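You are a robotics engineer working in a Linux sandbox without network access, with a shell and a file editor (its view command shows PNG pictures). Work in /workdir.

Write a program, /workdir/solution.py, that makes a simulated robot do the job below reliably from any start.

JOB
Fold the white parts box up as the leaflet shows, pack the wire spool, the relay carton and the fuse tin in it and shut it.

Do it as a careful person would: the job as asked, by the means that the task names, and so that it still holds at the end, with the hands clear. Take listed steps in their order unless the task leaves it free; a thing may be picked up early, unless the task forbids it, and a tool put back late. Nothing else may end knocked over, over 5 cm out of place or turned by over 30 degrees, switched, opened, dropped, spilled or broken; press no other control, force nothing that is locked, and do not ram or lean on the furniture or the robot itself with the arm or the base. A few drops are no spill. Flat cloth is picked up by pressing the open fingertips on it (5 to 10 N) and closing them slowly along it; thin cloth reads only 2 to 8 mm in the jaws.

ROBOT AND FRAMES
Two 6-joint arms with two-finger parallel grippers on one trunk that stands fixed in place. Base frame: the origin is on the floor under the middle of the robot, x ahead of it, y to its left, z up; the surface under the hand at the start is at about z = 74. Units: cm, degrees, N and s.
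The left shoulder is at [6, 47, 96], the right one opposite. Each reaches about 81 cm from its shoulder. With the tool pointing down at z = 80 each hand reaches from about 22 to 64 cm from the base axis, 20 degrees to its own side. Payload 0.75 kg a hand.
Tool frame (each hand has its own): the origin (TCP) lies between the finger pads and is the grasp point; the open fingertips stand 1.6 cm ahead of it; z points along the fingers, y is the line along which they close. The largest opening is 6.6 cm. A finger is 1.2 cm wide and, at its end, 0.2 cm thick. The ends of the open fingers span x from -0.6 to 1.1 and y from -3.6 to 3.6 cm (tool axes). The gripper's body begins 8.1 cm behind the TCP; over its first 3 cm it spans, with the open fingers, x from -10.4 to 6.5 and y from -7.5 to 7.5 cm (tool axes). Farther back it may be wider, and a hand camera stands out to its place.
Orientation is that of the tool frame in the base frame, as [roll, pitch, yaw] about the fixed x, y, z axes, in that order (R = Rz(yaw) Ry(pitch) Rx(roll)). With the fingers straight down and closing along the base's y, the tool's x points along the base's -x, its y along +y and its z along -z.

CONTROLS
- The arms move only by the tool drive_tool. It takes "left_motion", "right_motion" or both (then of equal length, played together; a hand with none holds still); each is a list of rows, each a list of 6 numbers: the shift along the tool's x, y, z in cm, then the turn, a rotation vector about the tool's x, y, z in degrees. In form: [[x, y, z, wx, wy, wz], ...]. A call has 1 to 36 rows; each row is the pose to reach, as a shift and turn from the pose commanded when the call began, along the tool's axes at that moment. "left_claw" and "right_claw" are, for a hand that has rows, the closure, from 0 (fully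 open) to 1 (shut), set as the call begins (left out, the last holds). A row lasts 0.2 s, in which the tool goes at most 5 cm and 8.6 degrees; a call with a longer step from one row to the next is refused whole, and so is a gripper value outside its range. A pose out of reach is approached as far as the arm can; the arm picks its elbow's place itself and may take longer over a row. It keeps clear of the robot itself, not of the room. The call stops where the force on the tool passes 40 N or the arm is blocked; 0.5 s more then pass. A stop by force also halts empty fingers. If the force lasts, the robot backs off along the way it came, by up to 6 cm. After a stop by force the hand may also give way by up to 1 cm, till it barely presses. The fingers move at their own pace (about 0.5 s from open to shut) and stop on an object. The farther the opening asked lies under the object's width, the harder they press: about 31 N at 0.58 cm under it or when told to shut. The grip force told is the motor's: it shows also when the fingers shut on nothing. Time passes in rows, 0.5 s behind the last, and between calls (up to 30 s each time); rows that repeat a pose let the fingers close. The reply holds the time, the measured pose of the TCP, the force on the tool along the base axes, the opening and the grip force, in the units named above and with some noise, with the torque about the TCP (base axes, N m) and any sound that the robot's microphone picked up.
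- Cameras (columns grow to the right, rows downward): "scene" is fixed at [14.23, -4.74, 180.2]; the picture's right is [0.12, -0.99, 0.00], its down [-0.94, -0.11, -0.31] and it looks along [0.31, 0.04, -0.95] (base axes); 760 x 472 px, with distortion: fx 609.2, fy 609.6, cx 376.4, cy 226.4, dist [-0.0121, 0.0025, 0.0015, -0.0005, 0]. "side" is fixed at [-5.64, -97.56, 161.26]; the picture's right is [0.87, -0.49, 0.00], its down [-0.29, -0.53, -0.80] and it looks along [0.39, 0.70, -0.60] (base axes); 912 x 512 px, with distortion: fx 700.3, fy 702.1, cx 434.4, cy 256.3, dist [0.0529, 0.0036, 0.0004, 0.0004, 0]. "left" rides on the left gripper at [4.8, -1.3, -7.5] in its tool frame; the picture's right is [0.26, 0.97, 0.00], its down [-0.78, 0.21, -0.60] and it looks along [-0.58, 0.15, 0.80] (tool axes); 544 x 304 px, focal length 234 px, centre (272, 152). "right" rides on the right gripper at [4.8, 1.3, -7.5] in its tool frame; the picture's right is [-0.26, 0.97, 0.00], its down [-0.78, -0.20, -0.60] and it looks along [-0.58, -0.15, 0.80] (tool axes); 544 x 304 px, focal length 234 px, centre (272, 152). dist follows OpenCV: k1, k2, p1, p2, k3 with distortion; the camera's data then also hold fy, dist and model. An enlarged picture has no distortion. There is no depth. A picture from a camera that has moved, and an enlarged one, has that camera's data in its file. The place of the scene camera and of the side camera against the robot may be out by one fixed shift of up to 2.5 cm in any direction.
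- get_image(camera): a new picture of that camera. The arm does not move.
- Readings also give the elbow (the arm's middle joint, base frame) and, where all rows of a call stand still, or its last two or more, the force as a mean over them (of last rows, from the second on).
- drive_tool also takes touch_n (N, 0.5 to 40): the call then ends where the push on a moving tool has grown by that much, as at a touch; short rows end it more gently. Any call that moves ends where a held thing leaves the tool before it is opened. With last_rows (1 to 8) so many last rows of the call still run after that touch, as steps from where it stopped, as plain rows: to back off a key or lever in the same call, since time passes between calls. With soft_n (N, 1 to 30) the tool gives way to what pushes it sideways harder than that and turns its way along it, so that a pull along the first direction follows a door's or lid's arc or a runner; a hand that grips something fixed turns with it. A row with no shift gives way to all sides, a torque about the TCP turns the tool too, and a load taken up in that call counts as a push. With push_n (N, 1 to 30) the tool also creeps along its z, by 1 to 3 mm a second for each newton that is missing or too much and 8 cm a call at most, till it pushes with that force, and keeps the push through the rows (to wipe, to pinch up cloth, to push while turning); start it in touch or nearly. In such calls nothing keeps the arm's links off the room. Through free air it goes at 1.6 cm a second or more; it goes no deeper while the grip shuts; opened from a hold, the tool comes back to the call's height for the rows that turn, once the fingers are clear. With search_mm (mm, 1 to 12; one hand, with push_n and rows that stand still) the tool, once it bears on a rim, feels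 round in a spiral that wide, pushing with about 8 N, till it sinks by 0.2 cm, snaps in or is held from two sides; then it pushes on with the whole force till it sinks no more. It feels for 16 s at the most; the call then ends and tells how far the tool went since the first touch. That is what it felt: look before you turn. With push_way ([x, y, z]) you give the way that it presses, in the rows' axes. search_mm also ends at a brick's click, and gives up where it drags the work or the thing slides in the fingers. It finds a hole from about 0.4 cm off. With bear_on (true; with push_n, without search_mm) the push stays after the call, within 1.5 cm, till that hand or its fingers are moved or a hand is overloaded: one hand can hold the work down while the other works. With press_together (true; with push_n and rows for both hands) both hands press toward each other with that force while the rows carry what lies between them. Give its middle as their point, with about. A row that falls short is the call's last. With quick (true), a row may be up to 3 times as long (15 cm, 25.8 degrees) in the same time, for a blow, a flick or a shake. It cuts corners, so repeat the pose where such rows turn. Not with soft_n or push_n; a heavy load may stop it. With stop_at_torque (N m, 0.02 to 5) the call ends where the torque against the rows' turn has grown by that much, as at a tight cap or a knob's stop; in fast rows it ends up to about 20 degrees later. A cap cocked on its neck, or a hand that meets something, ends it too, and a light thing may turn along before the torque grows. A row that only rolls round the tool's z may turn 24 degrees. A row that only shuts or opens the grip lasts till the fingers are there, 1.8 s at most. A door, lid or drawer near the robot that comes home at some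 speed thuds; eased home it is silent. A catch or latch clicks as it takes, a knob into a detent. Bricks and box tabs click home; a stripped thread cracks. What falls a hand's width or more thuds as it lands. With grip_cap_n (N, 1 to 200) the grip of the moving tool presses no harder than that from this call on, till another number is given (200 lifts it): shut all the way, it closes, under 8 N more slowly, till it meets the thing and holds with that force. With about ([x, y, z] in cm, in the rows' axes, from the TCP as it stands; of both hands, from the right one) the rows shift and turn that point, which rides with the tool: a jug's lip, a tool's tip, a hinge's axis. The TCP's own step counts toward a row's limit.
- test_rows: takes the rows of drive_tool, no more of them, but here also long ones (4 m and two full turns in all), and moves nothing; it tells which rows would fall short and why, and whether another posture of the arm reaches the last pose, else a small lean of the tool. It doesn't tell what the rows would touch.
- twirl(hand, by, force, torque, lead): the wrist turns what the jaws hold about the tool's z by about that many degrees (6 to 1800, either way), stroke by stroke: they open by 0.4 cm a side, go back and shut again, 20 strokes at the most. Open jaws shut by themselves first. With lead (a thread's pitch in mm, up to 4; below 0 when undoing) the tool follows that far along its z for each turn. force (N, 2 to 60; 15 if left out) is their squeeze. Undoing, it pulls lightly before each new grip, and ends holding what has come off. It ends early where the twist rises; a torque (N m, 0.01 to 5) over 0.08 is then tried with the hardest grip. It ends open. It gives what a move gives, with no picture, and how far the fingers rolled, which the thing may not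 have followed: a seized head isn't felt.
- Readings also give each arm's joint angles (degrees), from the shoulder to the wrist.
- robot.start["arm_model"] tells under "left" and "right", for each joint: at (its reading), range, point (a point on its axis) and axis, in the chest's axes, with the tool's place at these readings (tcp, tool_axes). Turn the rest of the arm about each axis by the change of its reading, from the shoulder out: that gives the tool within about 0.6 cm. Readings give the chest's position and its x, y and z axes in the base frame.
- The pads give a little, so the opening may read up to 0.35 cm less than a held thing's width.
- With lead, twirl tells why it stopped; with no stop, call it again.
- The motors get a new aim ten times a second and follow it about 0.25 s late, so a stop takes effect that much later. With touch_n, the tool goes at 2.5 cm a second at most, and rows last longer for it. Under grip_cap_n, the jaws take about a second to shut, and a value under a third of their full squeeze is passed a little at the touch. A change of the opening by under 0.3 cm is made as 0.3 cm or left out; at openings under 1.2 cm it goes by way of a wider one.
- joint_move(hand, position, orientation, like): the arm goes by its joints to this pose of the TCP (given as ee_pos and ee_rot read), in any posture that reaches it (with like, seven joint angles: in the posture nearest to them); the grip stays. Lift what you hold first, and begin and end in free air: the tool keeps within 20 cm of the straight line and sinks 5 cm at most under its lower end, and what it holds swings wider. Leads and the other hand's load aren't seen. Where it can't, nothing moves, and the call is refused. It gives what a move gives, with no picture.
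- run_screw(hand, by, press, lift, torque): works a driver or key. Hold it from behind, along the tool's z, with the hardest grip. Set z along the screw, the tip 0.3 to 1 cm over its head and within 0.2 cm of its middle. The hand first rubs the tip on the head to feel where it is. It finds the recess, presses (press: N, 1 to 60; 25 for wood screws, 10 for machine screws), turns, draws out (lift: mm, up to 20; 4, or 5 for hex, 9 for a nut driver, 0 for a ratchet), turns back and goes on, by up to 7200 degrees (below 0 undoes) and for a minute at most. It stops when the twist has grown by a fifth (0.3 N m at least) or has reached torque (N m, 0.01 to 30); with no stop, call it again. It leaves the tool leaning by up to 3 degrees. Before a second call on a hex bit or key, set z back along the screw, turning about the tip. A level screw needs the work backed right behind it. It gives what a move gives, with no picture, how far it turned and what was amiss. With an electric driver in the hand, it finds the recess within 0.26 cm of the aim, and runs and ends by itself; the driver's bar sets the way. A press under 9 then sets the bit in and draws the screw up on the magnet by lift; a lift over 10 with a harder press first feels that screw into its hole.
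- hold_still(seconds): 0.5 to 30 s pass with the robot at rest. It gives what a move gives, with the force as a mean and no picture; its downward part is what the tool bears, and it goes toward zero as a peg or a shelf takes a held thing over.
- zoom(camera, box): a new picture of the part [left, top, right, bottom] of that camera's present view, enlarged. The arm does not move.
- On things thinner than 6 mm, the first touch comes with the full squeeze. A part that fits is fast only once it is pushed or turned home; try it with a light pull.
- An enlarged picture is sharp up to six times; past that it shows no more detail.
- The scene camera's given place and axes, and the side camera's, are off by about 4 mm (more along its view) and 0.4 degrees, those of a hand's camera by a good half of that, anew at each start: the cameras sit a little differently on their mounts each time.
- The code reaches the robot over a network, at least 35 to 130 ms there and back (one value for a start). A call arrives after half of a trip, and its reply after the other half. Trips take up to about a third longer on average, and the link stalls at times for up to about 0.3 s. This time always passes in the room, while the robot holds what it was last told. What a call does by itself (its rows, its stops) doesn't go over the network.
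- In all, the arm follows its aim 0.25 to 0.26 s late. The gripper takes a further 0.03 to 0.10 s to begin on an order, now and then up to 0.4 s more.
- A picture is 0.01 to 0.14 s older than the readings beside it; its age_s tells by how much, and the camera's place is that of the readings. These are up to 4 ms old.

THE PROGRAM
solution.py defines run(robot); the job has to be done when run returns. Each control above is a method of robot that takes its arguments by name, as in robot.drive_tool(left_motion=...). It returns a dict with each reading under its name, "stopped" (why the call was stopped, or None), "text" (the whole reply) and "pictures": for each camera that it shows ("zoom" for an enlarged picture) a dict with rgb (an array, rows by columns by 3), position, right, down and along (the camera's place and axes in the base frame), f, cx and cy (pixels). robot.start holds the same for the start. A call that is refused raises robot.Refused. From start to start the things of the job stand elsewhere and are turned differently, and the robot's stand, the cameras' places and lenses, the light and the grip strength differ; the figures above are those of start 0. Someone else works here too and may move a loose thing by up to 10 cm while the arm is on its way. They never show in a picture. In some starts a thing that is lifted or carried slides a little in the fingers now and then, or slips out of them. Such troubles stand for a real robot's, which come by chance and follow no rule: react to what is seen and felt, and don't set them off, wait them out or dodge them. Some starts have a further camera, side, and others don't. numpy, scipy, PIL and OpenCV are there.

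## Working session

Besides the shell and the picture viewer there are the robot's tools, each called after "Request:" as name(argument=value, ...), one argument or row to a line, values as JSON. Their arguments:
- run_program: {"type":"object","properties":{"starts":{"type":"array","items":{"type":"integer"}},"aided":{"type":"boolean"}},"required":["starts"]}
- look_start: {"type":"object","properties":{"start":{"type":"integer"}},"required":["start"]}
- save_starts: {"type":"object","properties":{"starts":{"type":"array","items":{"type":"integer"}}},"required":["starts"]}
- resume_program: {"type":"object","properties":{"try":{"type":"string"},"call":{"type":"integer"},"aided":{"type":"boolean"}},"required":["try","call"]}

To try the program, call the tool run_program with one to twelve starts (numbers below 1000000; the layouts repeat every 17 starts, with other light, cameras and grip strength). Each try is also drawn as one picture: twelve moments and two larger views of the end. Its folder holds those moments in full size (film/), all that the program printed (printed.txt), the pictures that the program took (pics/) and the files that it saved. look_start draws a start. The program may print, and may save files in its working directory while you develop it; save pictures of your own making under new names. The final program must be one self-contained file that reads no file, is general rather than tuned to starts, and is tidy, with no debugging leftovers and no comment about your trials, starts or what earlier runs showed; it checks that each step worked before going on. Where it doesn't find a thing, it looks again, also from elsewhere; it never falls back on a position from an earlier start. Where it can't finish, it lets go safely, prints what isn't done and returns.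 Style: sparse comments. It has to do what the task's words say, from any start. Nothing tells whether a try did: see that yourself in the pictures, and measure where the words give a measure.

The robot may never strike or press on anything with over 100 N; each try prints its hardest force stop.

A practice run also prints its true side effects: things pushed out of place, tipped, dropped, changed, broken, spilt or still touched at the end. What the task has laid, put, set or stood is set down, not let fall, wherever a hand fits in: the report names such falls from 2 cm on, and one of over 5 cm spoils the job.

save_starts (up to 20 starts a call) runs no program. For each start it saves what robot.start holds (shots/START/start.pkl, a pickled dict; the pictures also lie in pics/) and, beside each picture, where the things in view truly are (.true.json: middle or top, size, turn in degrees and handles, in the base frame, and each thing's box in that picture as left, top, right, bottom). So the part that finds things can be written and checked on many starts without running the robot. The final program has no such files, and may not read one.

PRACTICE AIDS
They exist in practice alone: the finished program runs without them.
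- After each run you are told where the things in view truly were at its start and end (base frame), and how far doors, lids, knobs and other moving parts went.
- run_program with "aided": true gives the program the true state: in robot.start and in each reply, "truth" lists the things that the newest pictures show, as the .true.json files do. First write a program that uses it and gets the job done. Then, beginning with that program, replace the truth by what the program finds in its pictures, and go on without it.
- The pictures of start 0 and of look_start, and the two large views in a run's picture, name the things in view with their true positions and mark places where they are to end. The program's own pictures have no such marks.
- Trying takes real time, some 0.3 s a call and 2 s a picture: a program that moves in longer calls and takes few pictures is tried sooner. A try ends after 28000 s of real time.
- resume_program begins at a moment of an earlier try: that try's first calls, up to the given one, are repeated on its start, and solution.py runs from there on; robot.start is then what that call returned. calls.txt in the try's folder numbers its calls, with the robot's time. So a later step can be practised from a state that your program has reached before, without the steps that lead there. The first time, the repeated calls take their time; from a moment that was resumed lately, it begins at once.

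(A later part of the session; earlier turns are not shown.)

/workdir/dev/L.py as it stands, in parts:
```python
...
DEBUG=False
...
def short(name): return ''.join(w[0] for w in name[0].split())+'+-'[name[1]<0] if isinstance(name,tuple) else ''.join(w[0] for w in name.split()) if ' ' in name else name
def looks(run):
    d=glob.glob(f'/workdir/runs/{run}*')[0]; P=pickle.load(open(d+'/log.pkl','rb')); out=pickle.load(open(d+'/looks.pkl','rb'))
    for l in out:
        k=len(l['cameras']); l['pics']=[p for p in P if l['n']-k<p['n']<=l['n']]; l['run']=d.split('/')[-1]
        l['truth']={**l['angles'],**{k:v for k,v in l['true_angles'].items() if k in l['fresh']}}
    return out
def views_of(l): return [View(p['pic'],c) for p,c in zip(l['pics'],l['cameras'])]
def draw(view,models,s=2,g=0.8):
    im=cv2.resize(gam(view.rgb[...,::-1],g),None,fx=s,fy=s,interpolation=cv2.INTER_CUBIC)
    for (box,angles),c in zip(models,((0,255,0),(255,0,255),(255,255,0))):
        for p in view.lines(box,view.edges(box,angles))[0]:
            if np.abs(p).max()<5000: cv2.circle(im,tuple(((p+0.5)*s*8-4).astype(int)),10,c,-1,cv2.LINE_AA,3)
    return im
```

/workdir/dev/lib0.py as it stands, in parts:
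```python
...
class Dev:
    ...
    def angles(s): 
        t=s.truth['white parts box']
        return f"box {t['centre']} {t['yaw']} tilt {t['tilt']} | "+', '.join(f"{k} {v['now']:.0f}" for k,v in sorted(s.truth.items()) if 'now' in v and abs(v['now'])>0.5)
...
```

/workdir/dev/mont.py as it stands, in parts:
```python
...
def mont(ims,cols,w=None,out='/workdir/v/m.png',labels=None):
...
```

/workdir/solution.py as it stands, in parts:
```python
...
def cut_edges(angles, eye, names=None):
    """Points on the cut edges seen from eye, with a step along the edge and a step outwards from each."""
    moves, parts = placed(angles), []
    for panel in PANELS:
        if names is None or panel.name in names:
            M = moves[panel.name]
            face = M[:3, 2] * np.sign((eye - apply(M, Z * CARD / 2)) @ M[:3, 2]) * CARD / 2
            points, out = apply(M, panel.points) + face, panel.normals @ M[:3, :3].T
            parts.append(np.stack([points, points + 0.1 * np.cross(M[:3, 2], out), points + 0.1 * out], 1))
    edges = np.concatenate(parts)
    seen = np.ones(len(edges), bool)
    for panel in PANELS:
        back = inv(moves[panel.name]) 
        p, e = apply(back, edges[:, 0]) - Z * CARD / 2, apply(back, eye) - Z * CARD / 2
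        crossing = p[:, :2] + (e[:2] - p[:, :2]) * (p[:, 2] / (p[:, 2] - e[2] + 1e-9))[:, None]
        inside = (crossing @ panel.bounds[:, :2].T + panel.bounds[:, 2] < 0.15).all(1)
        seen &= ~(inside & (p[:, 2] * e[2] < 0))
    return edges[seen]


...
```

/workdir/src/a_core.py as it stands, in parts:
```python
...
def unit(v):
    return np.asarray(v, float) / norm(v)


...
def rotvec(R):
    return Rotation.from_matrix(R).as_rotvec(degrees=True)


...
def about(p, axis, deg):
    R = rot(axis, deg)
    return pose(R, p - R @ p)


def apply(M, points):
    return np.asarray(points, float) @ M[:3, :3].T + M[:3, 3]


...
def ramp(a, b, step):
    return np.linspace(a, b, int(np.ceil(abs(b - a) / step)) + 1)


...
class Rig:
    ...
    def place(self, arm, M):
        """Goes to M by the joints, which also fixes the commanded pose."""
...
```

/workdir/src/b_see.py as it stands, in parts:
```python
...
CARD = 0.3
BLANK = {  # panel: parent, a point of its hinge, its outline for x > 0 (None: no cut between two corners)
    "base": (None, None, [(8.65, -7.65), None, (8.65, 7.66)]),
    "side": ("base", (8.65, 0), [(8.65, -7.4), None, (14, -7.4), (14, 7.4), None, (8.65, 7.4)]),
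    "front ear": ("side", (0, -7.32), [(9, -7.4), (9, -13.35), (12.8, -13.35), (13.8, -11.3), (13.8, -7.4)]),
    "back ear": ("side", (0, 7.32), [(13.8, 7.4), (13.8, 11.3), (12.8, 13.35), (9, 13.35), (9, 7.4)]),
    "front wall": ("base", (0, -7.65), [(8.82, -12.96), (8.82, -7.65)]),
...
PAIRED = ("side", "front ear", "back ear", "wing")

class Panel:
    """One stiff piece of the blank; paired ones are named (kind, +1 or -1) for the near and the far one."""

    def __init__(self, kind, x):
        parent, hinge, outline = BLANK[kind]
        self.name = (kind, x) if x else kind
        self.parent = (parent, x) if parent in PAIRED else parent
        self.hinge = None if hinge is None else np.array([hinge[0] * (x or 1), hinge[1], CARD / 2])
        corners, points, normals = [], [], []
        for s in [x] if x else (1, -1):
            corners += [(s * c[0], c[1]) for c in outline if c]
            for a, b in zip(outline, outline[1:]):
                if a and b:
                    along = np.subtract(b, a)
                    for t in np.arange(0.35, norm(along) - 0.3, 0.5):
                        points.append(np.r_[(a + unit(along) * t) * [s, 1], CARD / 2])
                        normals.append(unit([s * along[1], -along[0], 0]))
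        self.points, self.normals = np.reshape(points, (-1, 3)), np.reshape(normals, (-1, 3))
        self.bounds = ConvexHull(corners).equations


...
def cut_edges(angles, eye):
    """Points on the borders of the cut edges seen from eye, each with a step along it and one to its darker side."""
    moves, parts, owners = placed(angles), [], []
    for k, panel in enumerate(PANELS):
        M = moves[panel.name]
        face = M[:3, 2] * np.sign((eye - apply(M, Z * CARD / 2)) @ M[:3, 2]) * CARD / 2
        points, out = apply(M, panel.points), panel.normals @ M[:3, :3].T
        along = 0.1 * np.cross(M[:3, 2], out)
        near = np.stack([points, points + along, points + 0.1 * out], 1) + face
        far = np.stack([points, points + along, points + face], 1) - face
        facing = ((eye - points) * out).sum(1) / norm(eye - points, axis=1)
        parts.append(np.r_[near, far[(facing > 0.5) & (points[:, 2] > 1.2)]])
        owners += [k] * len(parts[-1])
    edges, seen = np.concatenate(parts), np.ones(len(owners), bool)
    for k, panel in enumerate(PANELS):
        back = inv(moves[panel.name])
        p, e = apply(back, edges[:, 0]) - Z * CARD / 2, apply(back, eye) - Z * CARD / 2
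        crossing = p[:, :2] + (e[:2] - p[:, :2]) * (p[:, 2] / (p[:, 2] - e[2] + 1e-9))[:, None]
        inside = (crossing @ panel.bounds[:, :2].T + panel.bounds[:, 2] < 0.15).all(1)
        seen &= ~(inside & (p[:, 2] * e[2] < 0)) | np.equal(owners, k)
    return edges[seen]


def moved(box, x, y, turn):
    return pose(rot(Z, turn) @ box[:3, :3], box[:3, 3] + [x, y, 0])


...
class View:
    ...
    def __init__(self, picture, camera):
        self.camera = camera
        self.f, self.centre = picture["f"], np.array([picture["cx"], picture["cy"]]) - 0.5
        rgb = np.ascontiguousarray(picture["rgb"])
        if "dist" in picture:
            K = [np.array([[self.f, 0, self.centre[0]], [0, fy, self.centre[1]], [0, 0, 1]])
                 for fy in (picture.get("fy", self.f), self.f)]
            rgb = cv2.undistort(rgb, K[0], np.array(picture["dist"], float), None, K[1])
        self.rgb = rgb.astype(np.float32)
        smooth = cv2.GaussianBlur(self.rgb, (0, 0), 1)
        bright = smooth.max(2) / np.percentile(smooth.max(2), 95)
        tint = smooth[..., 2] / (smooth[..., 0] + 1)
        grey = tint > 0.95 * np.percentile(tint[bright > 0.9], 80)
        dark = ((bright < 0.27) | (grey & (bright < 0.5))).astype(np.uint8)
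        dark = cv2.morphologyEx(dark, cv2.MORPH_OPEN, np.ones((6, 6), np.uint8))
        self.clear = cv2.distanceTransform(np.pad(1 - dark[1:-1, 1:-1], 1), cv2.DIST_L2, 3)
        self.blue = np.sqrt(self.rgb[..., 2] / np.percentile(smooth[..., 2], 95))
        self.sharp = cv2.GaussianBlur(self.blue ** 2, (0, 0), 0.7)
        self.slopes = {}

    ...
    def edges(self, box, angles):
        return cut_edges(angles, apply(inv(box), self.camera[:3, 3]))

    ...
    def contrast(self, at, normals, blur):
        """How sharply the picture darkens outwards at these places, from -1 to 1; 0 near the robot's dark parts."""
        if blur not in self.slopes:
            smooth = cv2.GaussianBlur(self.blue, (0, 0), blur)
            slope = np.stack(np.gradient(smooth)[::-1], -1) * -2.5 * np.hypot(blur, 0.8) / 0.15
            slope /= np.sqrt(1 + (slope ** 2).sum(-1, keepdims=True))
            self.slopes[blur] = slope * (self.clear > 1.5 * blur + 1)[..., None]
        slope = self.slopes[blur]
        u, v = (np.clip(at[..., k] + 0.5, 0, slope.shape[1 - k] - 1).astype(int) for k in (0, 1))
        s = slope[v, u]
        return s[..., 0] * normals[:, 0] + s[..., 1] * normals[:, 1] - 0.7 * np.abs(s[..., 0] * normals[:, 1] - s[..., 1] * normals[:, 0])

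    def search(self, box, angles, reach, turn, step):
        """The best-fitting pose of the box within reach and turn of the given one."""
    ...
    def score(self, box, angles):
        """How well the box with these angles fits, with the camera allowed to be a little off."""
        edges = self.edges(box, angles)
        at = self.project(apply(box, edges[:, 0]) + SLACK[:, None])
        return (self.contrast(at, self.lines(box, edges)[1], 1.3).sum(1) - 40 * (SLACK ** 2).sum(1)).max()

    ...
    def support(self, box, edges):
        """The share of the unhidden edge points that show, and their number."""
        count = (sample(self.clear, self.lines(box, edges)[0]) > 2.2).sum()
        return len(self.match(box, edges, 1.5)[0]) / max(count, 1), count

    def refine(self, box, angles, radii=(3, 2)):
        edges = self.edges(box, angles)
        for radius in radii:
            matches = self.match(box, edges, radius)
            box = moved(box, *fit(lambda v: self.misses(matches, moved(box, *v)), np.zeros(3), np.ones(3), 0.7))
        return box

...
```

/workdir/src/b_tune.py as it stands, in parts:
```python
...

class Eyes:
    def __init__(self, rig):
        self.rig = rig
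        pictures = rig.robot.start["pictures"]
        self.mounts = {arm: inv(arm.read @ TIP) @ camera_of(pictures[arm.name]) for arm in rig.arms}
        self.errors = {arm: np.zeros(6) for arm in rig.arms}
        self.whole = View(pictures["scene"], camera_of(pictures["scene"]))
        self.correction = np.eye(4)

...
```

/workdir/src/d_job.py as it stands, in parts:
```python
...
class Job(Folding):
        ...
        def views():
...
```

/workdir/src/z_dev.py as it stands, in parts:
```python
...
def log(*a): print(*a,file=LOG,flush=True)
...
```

View /workdir/v/m.png

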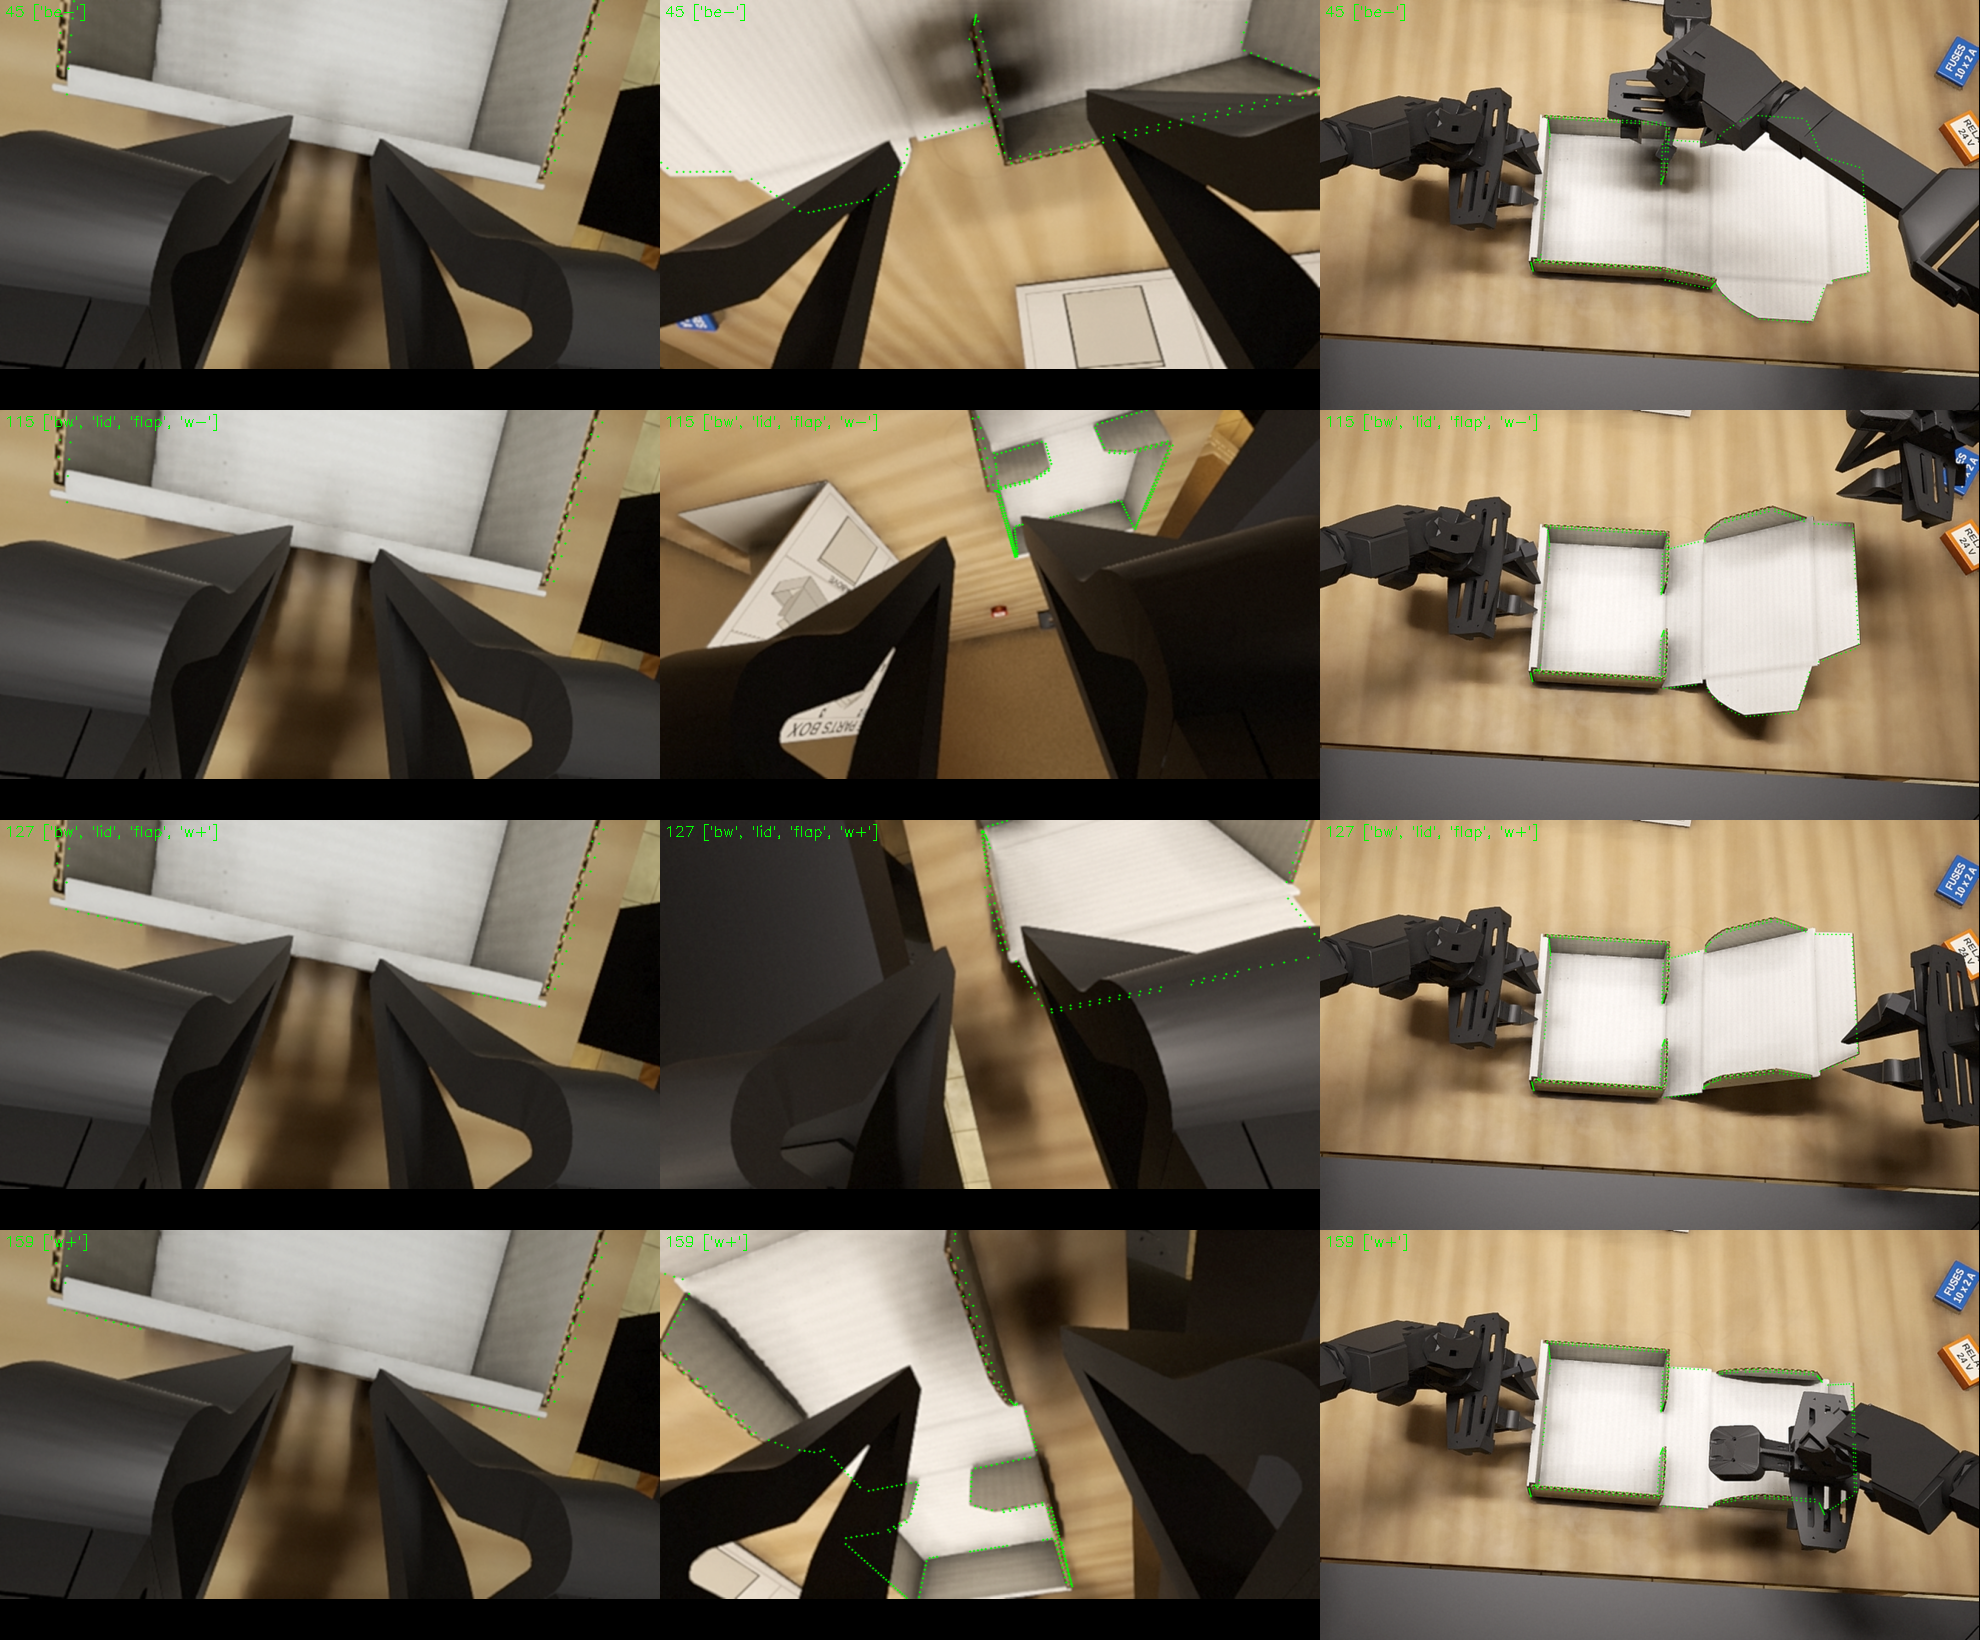

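```bash
cd /workdir; python3 - <<'E'
p='src/b_see.py'; s=open(p).read()
a=s.index('class Panel:'); b=s.index('def moved(')
s=s[:a]+'''def dotted(a, b):
    return a + np.outer(np.arange(0.35, norm(b - a) - 0.3, 0.5), unit(b - a))


class Panel:
    """One stiff piece of the blank; paired ones are named (kind, +1 or -1) for the near and the far one."""

    def __init__(self, kind, x):
        parent, hinge, outline = BLANK[kind]
        self.name = (kind, x) if x else kind
        self.parent = (parent, x) if parent in PAIRED else parent
        corners, points, normals = [], [np.empty((0, 3))], [np.empty((0, 3))]
        for s in [x] if x else (1, -1):
            line = [c and np.array([s * c[0], c[1], CARD / 2]) for c in outline]
            corners += [c for c in line if c is not None]
            for a, b in zip(line, line[1:]):
                if a is not None and b is not None:
                    points.append(dotted(a, b))
                    normals.append(np.tile(s * np.cross(unit(b - a), Z), (len(points[-1]), 1)))
        self.points, self.normals = np.concatenate(points), np.concatenate(normals)
        self.bounds = ConvexHull(np.array(corners)[:, :2]).equations
        if hinge:
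            self.hinge = np.array([hinge[0] * (x or 1), hinge[1], CARD / 2])
            self.out = unit(self.hinge * [1, 1, 0])
            self.axis = np.cross(self.out, Z)
            ends = [(c - self.hinge) @ self.axis for c in corners if (c - self.hinge) @ self.out < 0.2]
            self.crease = dotted(self.hinge + min(ends) * self.axis, self.hinge + max(ends) * self.axis)


PANELS = [Panel(kind, x) for kind in BLANK for x in ((1, -1) if kind in PAIRED else (0,))]


def placed(angles):
    """Where each panel is carried from its flat place."""
    moves = {"base": np.eye(4)}
    for panel in PANELS[1:]:
        moves[panel.name] = moves[panel.parent] @ about(panel.hinge, panel.axis, angles.get(panel.name, 0))
    return moves


def borders(angles, eye):
    """Points on the cut edges and sharp folds seen from eye, each with a step along and a step to the darker side."""
    moves, parts, owners = placed(angles), [], []
    eyes = {name: apply(inv(M), eye) - Z * CARD / 2 for name, M in moves.items()}
    faces = {name: Z * np.sign(e[2]) * CARD / 2 for name, e in eyes.items()}

    def add(name, points, out, darker):
        parts.append(apply(moves[name], np.stack([points, points + 0.1 * np.cross(Z, out), points + 0.1 * darker], 1)))
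        owners.extend([name] * len(points))

    for panel in PANELS:
        name, face = panel.name, faces[panel.name]
        add(name, panel.points + face, panel.normals, panel.normals)
        towards = eyes[name] - panel.points
        strip = ((towards * panel.normals).sum(1) > 0.5 * norm(towards, axis=1)) & (apply(moves[name], panel.points)[:, 2] > 1.2)
        add(name, panel.points[strip] - face, panel.normals[strip], face)
        if angles.get(name, 0) > 45:
            for owner, out in ((panel.parent, panel.out), (name, -panel.out)):
                if abs(moves[owner][2, 2]) > 0.72:
                    add(owner, panel.crease + faces[owner] - out * faces[owner][2], out, out)
    edges = np.concatenate(parts)
    seen = np.ones(len(edges), bool)
    for panel in PANELS:
        p, e = apply(inv(moves[panel.name]), edges[:, 0]) - Z * CARD / 2, eyes[panel.name]
        crossing = p[:, :2] + (e[:2] - p[:, :2]) * (p[:, 2] / (p[:, 2] - e[2] + 1e-9))[:, None]
        inside = (crossing @ panel.bounds[:, :2].T + panel.bounds[:, 2] < 0.15).all(1)
        seen &= ~(inside & (p[:, 2] * np.sign(e[2]) < -0.2))
    return edges[seen]


'''.replace("    moves, parts, owners = placed(angles), [], []","    moves, parts = placed(angles), []").replace("        owners.extend([name] * len(points))\n","")+s[b:]
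s=s.replace('return cut_edges(','return borders(')
open(p,'w').write(s)
p='src/b_tune.py'; s=open(p).read()
s=s.replace('''class Eyes:''','''def locate(views, box, angles, names):
    """The box's pose in the first view and the named hinges' angles in all of them, starting from what is expected."""
    scene, best = views[0], (0.4, None, None)
    for reach, turn, step in ((0.8, 3, 0.2), (4, 20, 0.4), (12, 45, 0.8)):
        found, bent = scene.search(box, angles, reach, turn, step), dict(angles)
        found = scene.refine(scene.search(found, angles, step, 4 * step, 0.2), angles)
        for name in names:
            trials = ramp(-15, 115, 1.0 if name in ("back wall", "lid") else 2.5)
            scores = [sum(view.score(found, {**bent, name: a}) for view in views) for a in trials]
            bent[name] = trials[np.argmax(scores - np.minimum(0.2 * np.abs(trials - angles[name]), 6))]
        found = scene.refine(found, bent)
        best = max(best, (scene.support(found, scene.edges(found, bent))[0], found, bent), key=lambda b: b[0])
        if best[0] > 0.6:
            break
    if DEBUG: locate.support = best[0], reach
    return best[1:]


class Eyes:''')
open(p,'w').write(s)
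E
cat > dev/w2.py <<'E'
exec(open('/workdir/dev/L.py').read()); DEBUG=True
for run in sys.argv[1:]:
  out=[]
  for l in looks(run):
    t=time.time(); V=views_of(l); V=V[::-1] if len(V)==3 else V; T=l['true_box']
    B,A=locate(V,l['box'],l['angles'],l['names'])
    if B is None: out.append(f"\n{l['n']} NONE\n"); continue
    e=(B-T)[:2,3]; r=rotvec(B[:3,:3]@T[:3,:3].T)[2]
    s=f"{l['n']}:{norm(e):.2f}/{r:.1f} s{locate.support[0]:.2f}"+('' if locate.support[1]<1 else f' R{locate.support[1]}')
    for n in l['names']: s+=f" {short(n)} {l['true_angles'].get(n,np.nan):.0f}{'' if n in l['fresh'] else '?'}>{A[n]:.0f}"
    out.append(s)
  print(run,' | '.join(out),round(time.time()-t,1))
E
python3 dev/w2.py 052_start1 053_start1 & python3 dev/w2.py 052_start2; wait
```

```text
052_start1 84:0.01/0.1 s1.00 | 91:0.13/-0.1 s0.98 R4 | 97:0.13/-0.1 s1.00 | 104:0.09/0.2 s1.00 R4 | 110:0.10/0.2 s0.99 | 117:0.12/-0.1 s0.99 | 128:0.12/0.0 s0.99 s- 0>0 | 139:0.08/0.6 s0.99 s- 12>10 | 150:0.07/-0.0 s0.99 s- 26>25 | 158:0.10/0.5 s0.91 s- 83>82 | 166:0.09/0.4 s0.88 | 173:0.10/0.6 s0.90 | 184:0.11/0.5 s0.88 s+ 0>2 | 195:0.14/0.1 s0.86 s+ 13>15 | 206:0.17/-0.0 s0.79 s+ 28>30 | 214:0.19/-0.1 s0.69 s+ 85>82 | 225:0.14/-0.0 s0.69 fe+ -8>-8 | 238:0.13/0.1 s0.71 fe+ 88>90 | 243:0.12/0.1 s0.75 fe- -1>-2 | 256:0.10/0.2 s0.73 fe- 87>88 | 265:0.09/0.2 s0.78 iw -0>0 | 276:0.07/0.1 s0.76 iw 4>2 | 287:0.15/0.1 s0.77 iw 15>15 | 298:0.13/0.0 s0.76 iw 20>20 | 
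325 NONE
 | 
333 NONE
 4.9
053_start1 24:0.12/0.4 s0.73 wt 88>85 | 32:0.13/0.4 s0.78 be- -1>-2 | 45:0.11/0.1 s0.65 be- 91>90 | 50:0.13/0.2 s0.76 be+ -8>-10 | 63:0.13/0.3 s0.76 be+ 89>90 | 69:0.11/0.3 s0.73 flap 0>0 | 80:0.12/0.3 s0.76 flap 15>12 | 91:0.12/0.3 s0.75 flap 31>32 | 102:0.15/0.5 s0.74 bw 90?>43 lid 0>0 flap 32>30 | 115:0.18/0.3 s0.74 bw 42>43 lid -1>-2 flap -4>0 w- 88>85 | 127:0.12/0.2 s0.67 bw 43>42 lid -2>-1 flap 4>5 w+ 88>88 | 139:0.11/0.0 s0.70 bw 1?>1 flap 66>62 | 149:0.14/0.7 s0.62 w- 99>98 | 159:0.16/0.4 s0.63 w+ 97>98 1.8
052_start2 71:0.01/-0.5 s0.96 | 78:0.05/-0.0 s0.94 | 84:0.04/-0.1 s0.93 | 91:0.08/-0.4 s0.94 | 102:0.08/-0.4 s0.96 s- 0>0 | 113:0.03/-0.6 s0.98 s- 12>10 | 124:0.02/-0.6 s0.98 s- 26>25 | 132:0.05/-0.6 s0.79 s- 84>102 | 140:0.03/-0.6 s0.81 | 147:0.04/-0.1 s0.86 | 158:0.06/-0.1 s0.86 s+ 0>2 | 169:0.08/0.1 s0.87 s+ 13>15 | 180:0.09/0.2 s0.83 s+ 28>28 | 188:0.13/0.2 s0.68 s+ 86>85 | 199:0.10/0.0 s0.66 fe+ -11>-12 | 212:0.09/-0.1 s0.67 fe+ 88>90 | 217:0.09/-0.1 s0.67 fe- -2>-2 | 230:0.06/-0.2 s0.66 fe- 88>88 | 239:0.07/-0.2 s0.71 iw -0>0 | 250:0.07/-0.2 s0.71 iw 5>5 | 261:0.05/-0.2 s0.71 iw 19>20 | 
288 NONE
 | 296:0.46/0.5 s0.42 R12 be- -2>-5 | 309:0.44/0.9 s0.41 R12 be- 88>88 | 314:0.46/0.8 s0.42 R12 be+ -11>0 | 327:0.42/0.5 s0.46 R12 be+ 88>80 | 333:0.45/0.5 s0.45 R12 flap 0>0 | 344:0.20/-1.1 s0.43 R12 flap 15>12 | 
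355 NONE
 | 368:0.47/-0.6 s0.46 R12 bw -1>-1 lid 38?>39 flap 23?>22 w- 0>-10 18.3
```

```bash
cd /workdir; cat > dev/w3.py <<'E'
exec(open('/workdir/dev/L.py').read())
l=[l for l in looks(sys.argv[1]) if l['n']==int(sys.argv[2])][0]; V=views_of(l); V=V[::-1] if len(V)==3 else V; ims=[]
B,A=locate(V,l['box'],l['angles'],l['names'])
for v in V:
    sm=cv2.GaussianBlur(v.rgb,(0,0),1); t=np.log((sm[...,2]+8)/(sm[...,0]+8))
    ims+=[draw(v,[(l['true_box'],l['truth'])]+([(B,A)] if B is not None else [])),np.dstack([np.clip((t+1)*220,0,255).astype(np.uint8)]*3)]
    for n in l['names']: print(short(n),np.array([v.score(B,{**A,n:a}) for a in ramp(-10,115,5)]).round().astype(int))
mont(ims,2,900)
E
python3 dev/w3.py 052_start2 132
```

```text
s- [180 180 180 181 180 180 180 180 178 178 176 172 188 188 185 188 185 186 178 196 184 185 187 214 185 200]
s- [31 31 32 33 34 36 35 34 35 32 30 27 48 47 45 43 40 38 58 84 49 49 77 57 66 69]
s- [14 14 14 14 14 14 14 14 14 14 14 14 14 14 14 14 14 14 14 14 14 14 14 14 14 14]
```

View /workdir/v/m.png

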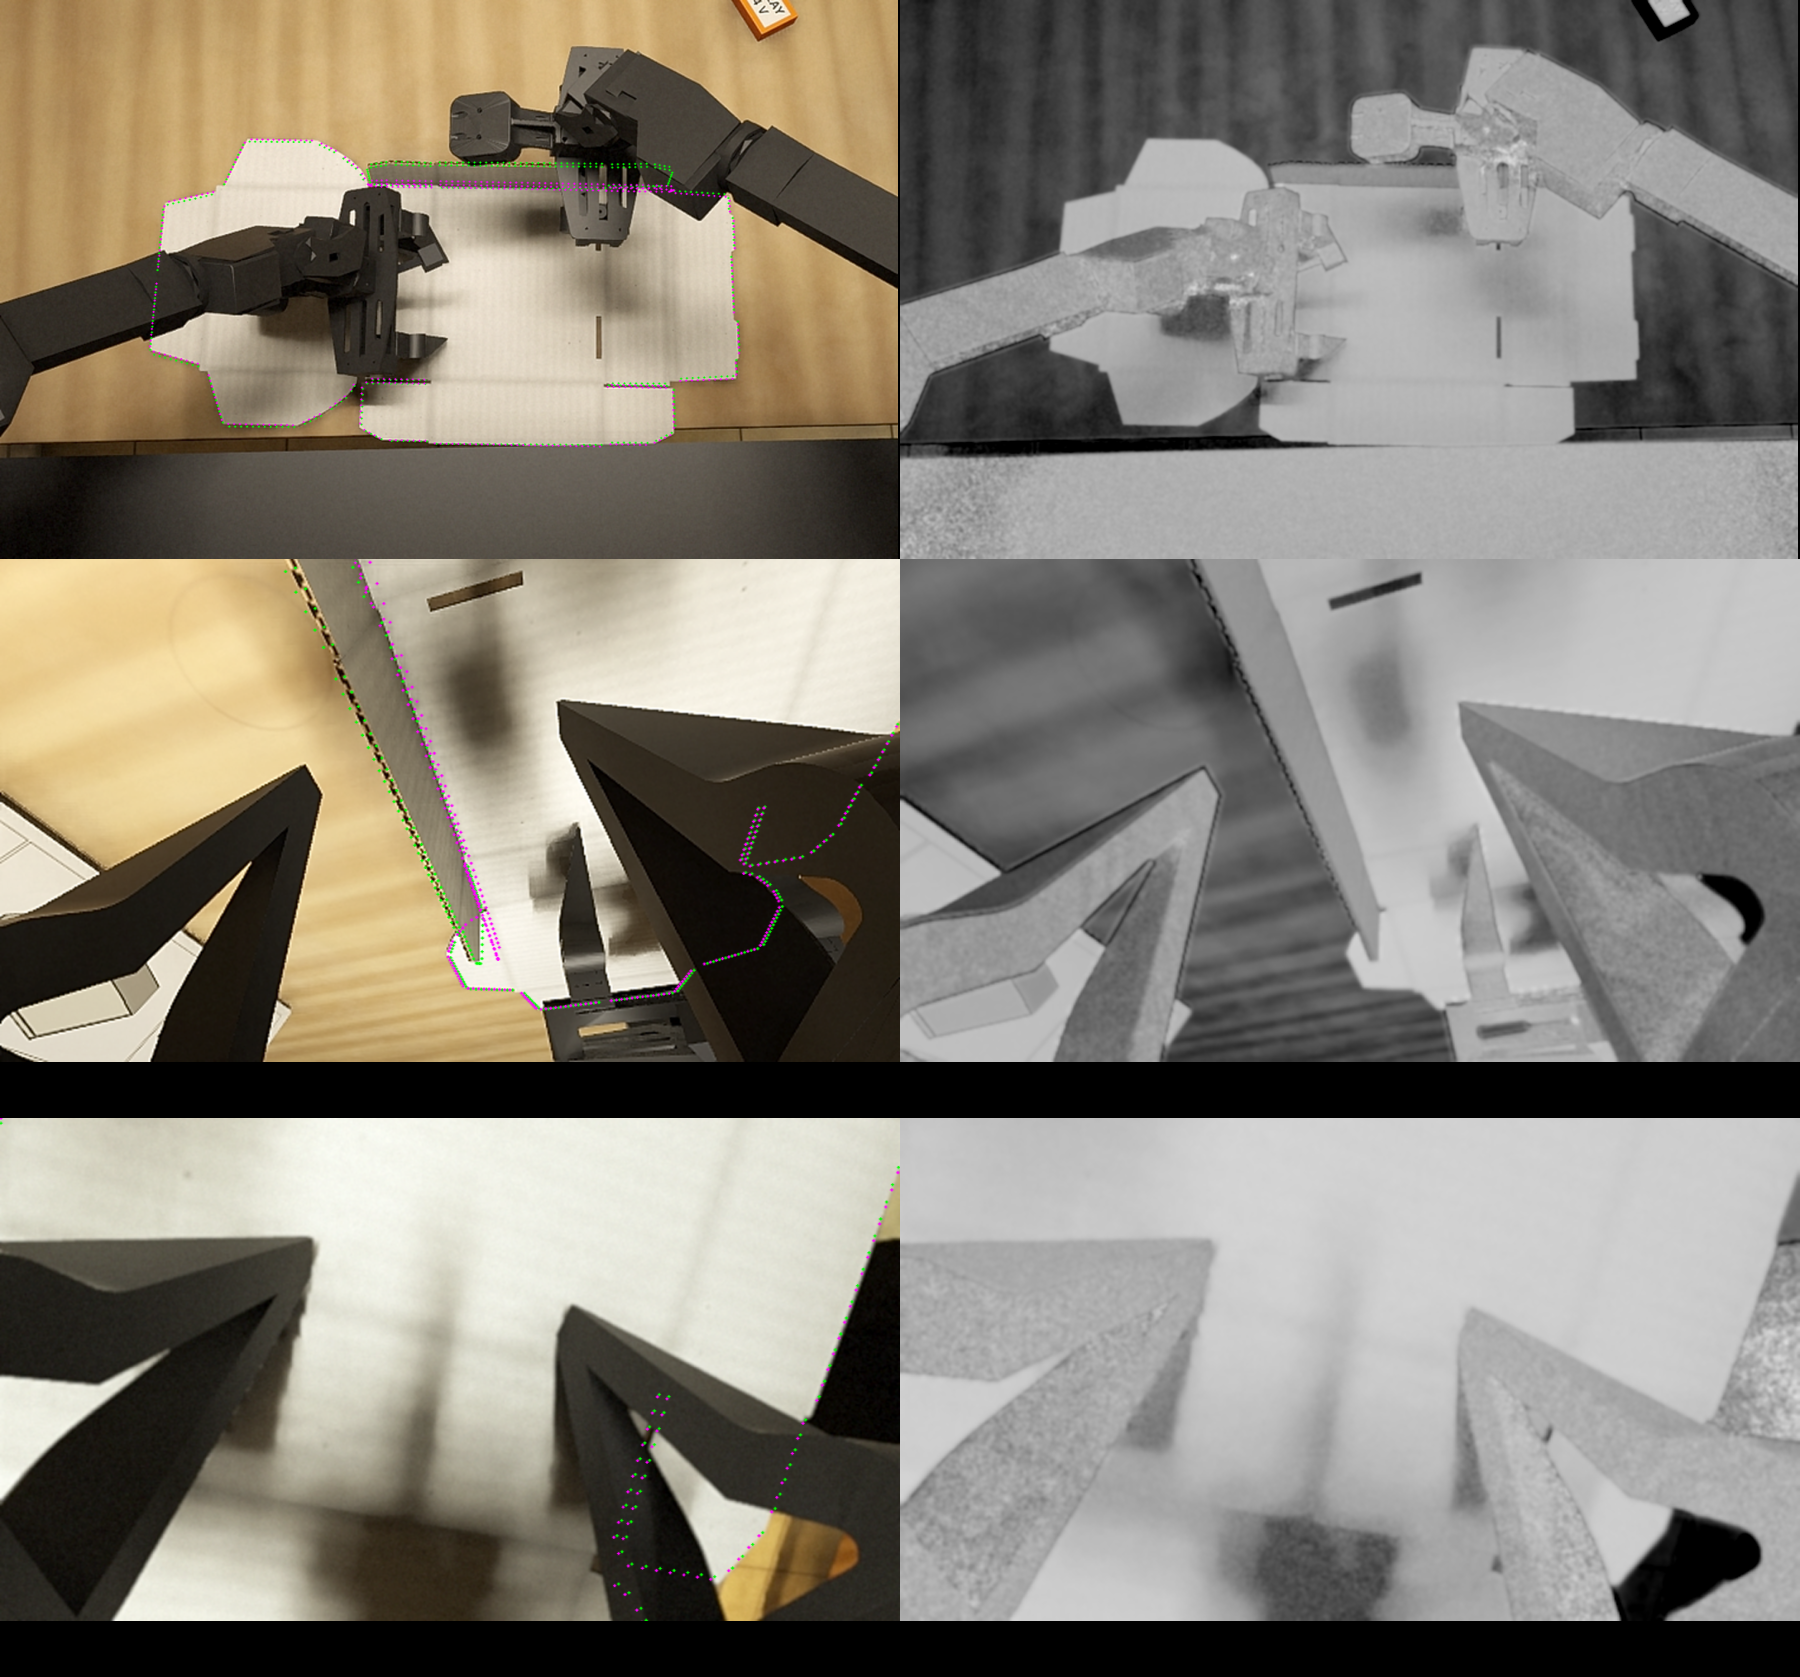

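```bash
cd /workdir; python3 - <<'E'
p='src/b_see.py'; s=open(p).read()
s=s.replace('''        self.blue = np.sqrt(self.rgb[..., 2] / np.percentile(smooth[..., 2], 95))
        self.sharp = cv2.GaussianBlur(self.blue ** 2, (0, 0), 0.7)
''','''        blue = self.rgb[..., 2] / np.percentile(smooth[..., 2], 95)
        self.sharp = cv2.GaussianBlur(blue, (0, 0), 0.7)
        self.cues = np.sqrt(blue) / 0.15, np.log((self.rgb[..., 2] + 8) / (self.rgb[..., 0] + 8)) / UNIT
''')
s=s.replace('''            smooth = cv2.GaussianBlur(self.blue, (0, 0), blur)
            slope = np.stack(np.gradient(smooth)[::-1], -1) * -2.5 * np.hypot(blur, 0.8) / 0.15
            slope /= np.sqrt(1 + (slope ** 2).sum(-1, keepdims=True))
            self.slopes[blur] = slope * (self.clear > 1.5 * blur + 1)[..., None]
''','''            self.slopes[blur] = 0
            for cue, weight in zip(self.cues, WEIGHTS):
                slope = np.stack(np.gradient(cv2.GaussianBlur(cue, (0, 0), blur))[::-1], -1) * -2.5 * np.hypot(blur, 0.8)
                self.slopes[blur] += slope * (weight * (self.clear > 1.5 * blur + 1) / np.sqrt(1 + (slope ** 2).sum(-1)))[..., None]
''')
s=s.replace("SLACK = ","UNIT, WEIGHTS = 0.3, (0.4, 0.6)\nSLACK = ")
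open(p,'w').write(s)
E
cat > dev/w4.py <<'E'
exec(open('/workdir/dev/L.py').read())
VAR=[(0.3,(1,0)),(0.3,(0.4,0.6)),(0.3,(0.2,0.8)),(0.3,(0,1)),(0.45,(0.2,0.8))]
for run in sys.argv[1:]:
  for l in looks(run):
    if not l['names'] or (run=='052_start2' and l['n']>280) or (run=='052_start1' and l['n']>320): continue
    UNIT,WEIGHTS=VAR[0]; V=views_of(l)[::-1]; A=dict(l['truth']); 
    if l['n']==102 and run[:3]=='053': A['back wall']=42
    B=V[0].refine(V[0].search(l['true_box'],A,0.4,1,0.2),A); 
    for n in l['names']:
        c=ramp(-15,115,2.5); s=f"{run[:3]}{run[-1]} {l['n']} {short(n)} {A[n]:.0f}:"; E=[[v.edges(B,{**A,n:a}) for a in c] for v in V]
        for UNIT,WEIGHTS in VAR:
            V=views_of(l)[::-1]; S=0
            for v,e in zip(V,E):
                it=iter(e); v.edges=lambda *a: next(it); S=S+np.array([v.score(B,A) for a in c])
            near=np.abs(c-A[n])<=6; far=np.abs(c-A[n])>11; s+=f"  {c[S.argmax()]:4.0f} m{S[near].max()-S[far].max():3.0f}"
        if n not in('back wall','lid'): print(s)
E
python3 dev/w4.py 052_start1  > /tmp/a & python3 dev/w4.py 053_start1 052_start2 >/tmp/b; wait; cat /tmp/a /tmp/b
```

```text
0521 128 s- 0:     0 m 56     0 m 49     0 m 46     0 m 44     0 m 41
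0521 139 s- 12:    12 m 36    12 m 29    12 m 27    12 m 24    12 m 24
0521 150 s- 26:    25 m  5    25 m  5    25 m  5    25 m  5    25 m  5
0521 158 s- 83:    82 m  8    82 m 36    82 m 45    82 m 53    82 m 40
0521 184 s+ 0:     2 m 29     2 m 26     0 m 26     0 m 25     0 m 23
0521 195 s+ 13:    12 m 31    12 m 19    12 m 15    12 m 11    12 m 16
0521 206 s+ 28:    30 m 20    30 m 13    28 m 11    28 m 11    28 m 10
0521 214 s+ 85:    85 m 55    85 m 48    85 m 43    85 m 39    85 m 41
0521 225 fe+ -8:    -8 m  7    -8 m  7    -8 m  7    -8 m  7    -8 m  6
0521 238 fe+ 88:    90 m  5    90 m  5    90 m  4    90 m  4    90 m  4
0521 243 fe- -1:     0 m 26     0 m 24     0 m 22     0 m 20     0 m 19
0521 256 fe- 87:    88 m 23    88 m 23    88 m 22    88 m 21    88 m 19
0521 265 iw -0:    -2 m 20    -2 m 19    -2 m 18    -2 m 18    -2 m 17
0521 276 iw 4:     2 m 19     2 m 18     2 m 18     2 m 17     2 m 17
0521 287 iw 15:    15 m 12    12 m 12    12 m 12    12 m 12    12 m 11
0521 298 iw 20:    20 m 10    20 m 11    20 m 12    20 m 12    20 m 10
0531 24 wt 88:   100 m -9   100 m -9   100 m -9   100 m -9   100 m -8
0531 32 be- -1:    -2 m 19    -2 m 21     0 m 21     0 m 20     0 m 18
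0531 45 be- 91:    92 m  2    92 m  1    95 m  1    90 m  1    95 m  1
0531 50 be+ -8:   -10 m  9   -10 m  9   -10 m  8   -10 m  8   -10 m  7
0531 63 be+ 89:    90 m  1    90 m  4    90 m  4    90 m  5    90 m  4
0531 69 flap 0:     0 m 10     0 m  9     0 m  9     0 m  8     0 m  8
0531 80 flap 15:    10 m  7    12 m  7    12 m  7    12 m  8    12 m  7
0531 91 flap 31:    28 m  6    28 m  6    28 m  6    28 m  6    28 m  5Traceback (most recent call last):
  File "/workdir/dev/w4.py", line 10, in <module>
    c=ramp(-15,115,2.5); s=f"{run[:3]}{run[-1]} {l['n']} {short(n)} {A[n]:.0f}:"; E=[[v.edges(B,{**A,n:a}) for a in c] for v in V]
                                                                                      ~~~~~~~^^^^^^^^^^^^^
  File "/workdir/dev/w4.py", line 14, in <lambda>
    it=iter(e); v.edges=lambda *a: next(it); S=S+np.array([v.score(B,A) for a in c])
                                   ~~~~^^^^
StopIteration
```

```bash
cd /workdir; python3 - <<'E'
p='src/b_see.py'; s=open(p).read()
s=s.replace("UNIT, WEIGHTS = 0.3, (0.4, 0.6)\n","").replace("/ UNIT","/ 0.3").replace("zip(self.cues, WEIGHTS)","zip(self.cues, (0.4, 0.6))")
open(p,'w').write(s)
E
sed -i 's/    t=time.time(); V=views_of/    if (run=="052_start2" and l["n"]>280) or (run=="052_start1" and l["n"]>320): continue\n    t=time.time(); V=views_of/' dev/w2.py; python3 dev/w2.py 052_start1 052_start2 & python3 dev/w2.py 053_start1; wait; sed -n '/class Eyes/,$p' dev/V.py | head -5; grep -n "def \|class " dev/V.py
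```

```text
053_start1 24:0.16/0.4 s0.70 wt 88>95 | 32:0.14/0.3 s0.77 be- -1>-2 | 45:0.11/0.1 s0.66 be- 91>90 | 50:0.13/0.2 s0.77 be+ -8>-8 | 63:0.13/0.3 s0.76 be+ 89>90 | 69:0.12/0.3 s0.75 flap 0>0 | 80:0.12/0.3 s0.78 flap 15>12 | 91:0.13/0.2 s0.77 flap 31>32 | 102:0.16/0.5 s0.74 bw 90?>43 lid 0>0 flap 32>30 | 115:0.19/0.3 s0.76 bw 42>43 lid -1>-2 flap -4>0 w- 88>85 | 127:0.12/0.1 s0.70 bw 43>42 lid -2>0 flap 4>0 w+ 88>88 | 139:0.11/0.0 s0.70 bw 1?>1 flap 66>62 | 149:0.14/0.7 s0.61 w- 99>98 | 159:0.17/0.4 s0.64 w+ 97>98 1.2
052_start1 84:0.01/0.1 s1.00 | 91:0.13/-0.1 s0.99 R4 | 97:0.13/-0.1 s1.00 | 104:0.09/0.2 s1.00 R4 | 110:0.10/0.2 s1.00 | 117:0.12/-0.1 s0.99 | 128:0.12/0.0 s0.99 s- 0>0 | 139:0.07/0.6 s0.99 s- 12>12 | 150:0.07/-0.0 s0.99 s- 26>25 | 158:0.10/0.5 s0.90 s- 83>82 | 166:0.09/0.4 s0.88 | 173:0.11/0.6 s0.91 | 184:0.11/0.5 s0.87 s+ 0>2 | 195:0.15/0.1 s0.87 s+ 13>12 | 206:0.17/-0.0 s0.78 s+ 28>30 | 214:0.20/-0.1 s0.69 s+ 85>82 | 225:0.14/-0.0 s0.67 fe+ -8>-8 | 238:0.13/0.1 s0.66 fe+ 88>90 | 243:0.12/0.1 s0.71 fe- -1>-2 | 256:0.10/0.2 s0.69 fe- 87>88 | 265:0.09/0.2 s0.73 iw -0>0 | 276:0.06/0.1 s0.72 iw 4>2 | 287:0.15/0.1 s0.74 iw 15>15 | 298:0.13/0.0 s0.74 iw 20>20 1.6
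052_start2 71:0.01/-0.5 s0.96 | 78:0.05/-0.0 s0.94 | 84:0.04/-0.1 s0.93 | 91:0.08/-0.4 s0.94 | 102:0.08/-0.4 s0.96 s- 0>0 | 113:0.03/-0.6 s0.98 s- 12>10 | 124:0.02/-0.6 s0.98 s- 26>25 | 132:0.05/-0.6 s0.88 s- 84>82 | 140:0.03/-0.6 s0.80 | 147:0.04/-0.2 s0.86 | 158:0.07/-0.1 s0.87 s+ 0>0 | 169:0.08/0.1 s0.87 s+ 13>15 | 180:0.10/0.2 s0.83 s+ 28>28 | 188:0.13/0.2 s0.68 s+ 86>85 | 199:0.10/0.0 s0.66 fe+ -11>-12 | 212:0.09/-0.1 s0.67 fe+ 88>90 | 217:0.09/-0.1 s0.67 fe- -2>-2 | 230:0.06/-0.2 s0.65 fe- 88>88 | 239:0.07/-0.2 s0.71 iw -0>0 | 250:0.07/-0.2 s0.72 iw 5>5 | 261:0.05/-0.2 s0.70 iw 19>20 1.6
5:def draw(v,box,angles={},k=2,radius=1.5):
12:def tbox(t): return pose(rot(Z,t['yaw']),[*t['centre'][:2],TABLE])
13:def yaw(B): return np.degrees(np.arctan2(-B[0,1],B[1,1]))
14:def xyt(B): return np.array([B[0,3],B[1,3],yaw(B)])
15:def dif(A,B): d=xyt(A)-xyt(B); d[2]=(d[2]+180)%360-180; return d
16:def shot_truth(n): return {x['name']:x for f in glob.glob(f'/workdir/shots/{n}/pics/*.true.json') for x in json.load(open(f))['things']}
17:class Replay:
19:    def __init__(s,run):
22:    def get_image(s,camera,**k):
29:def replay(run):
```

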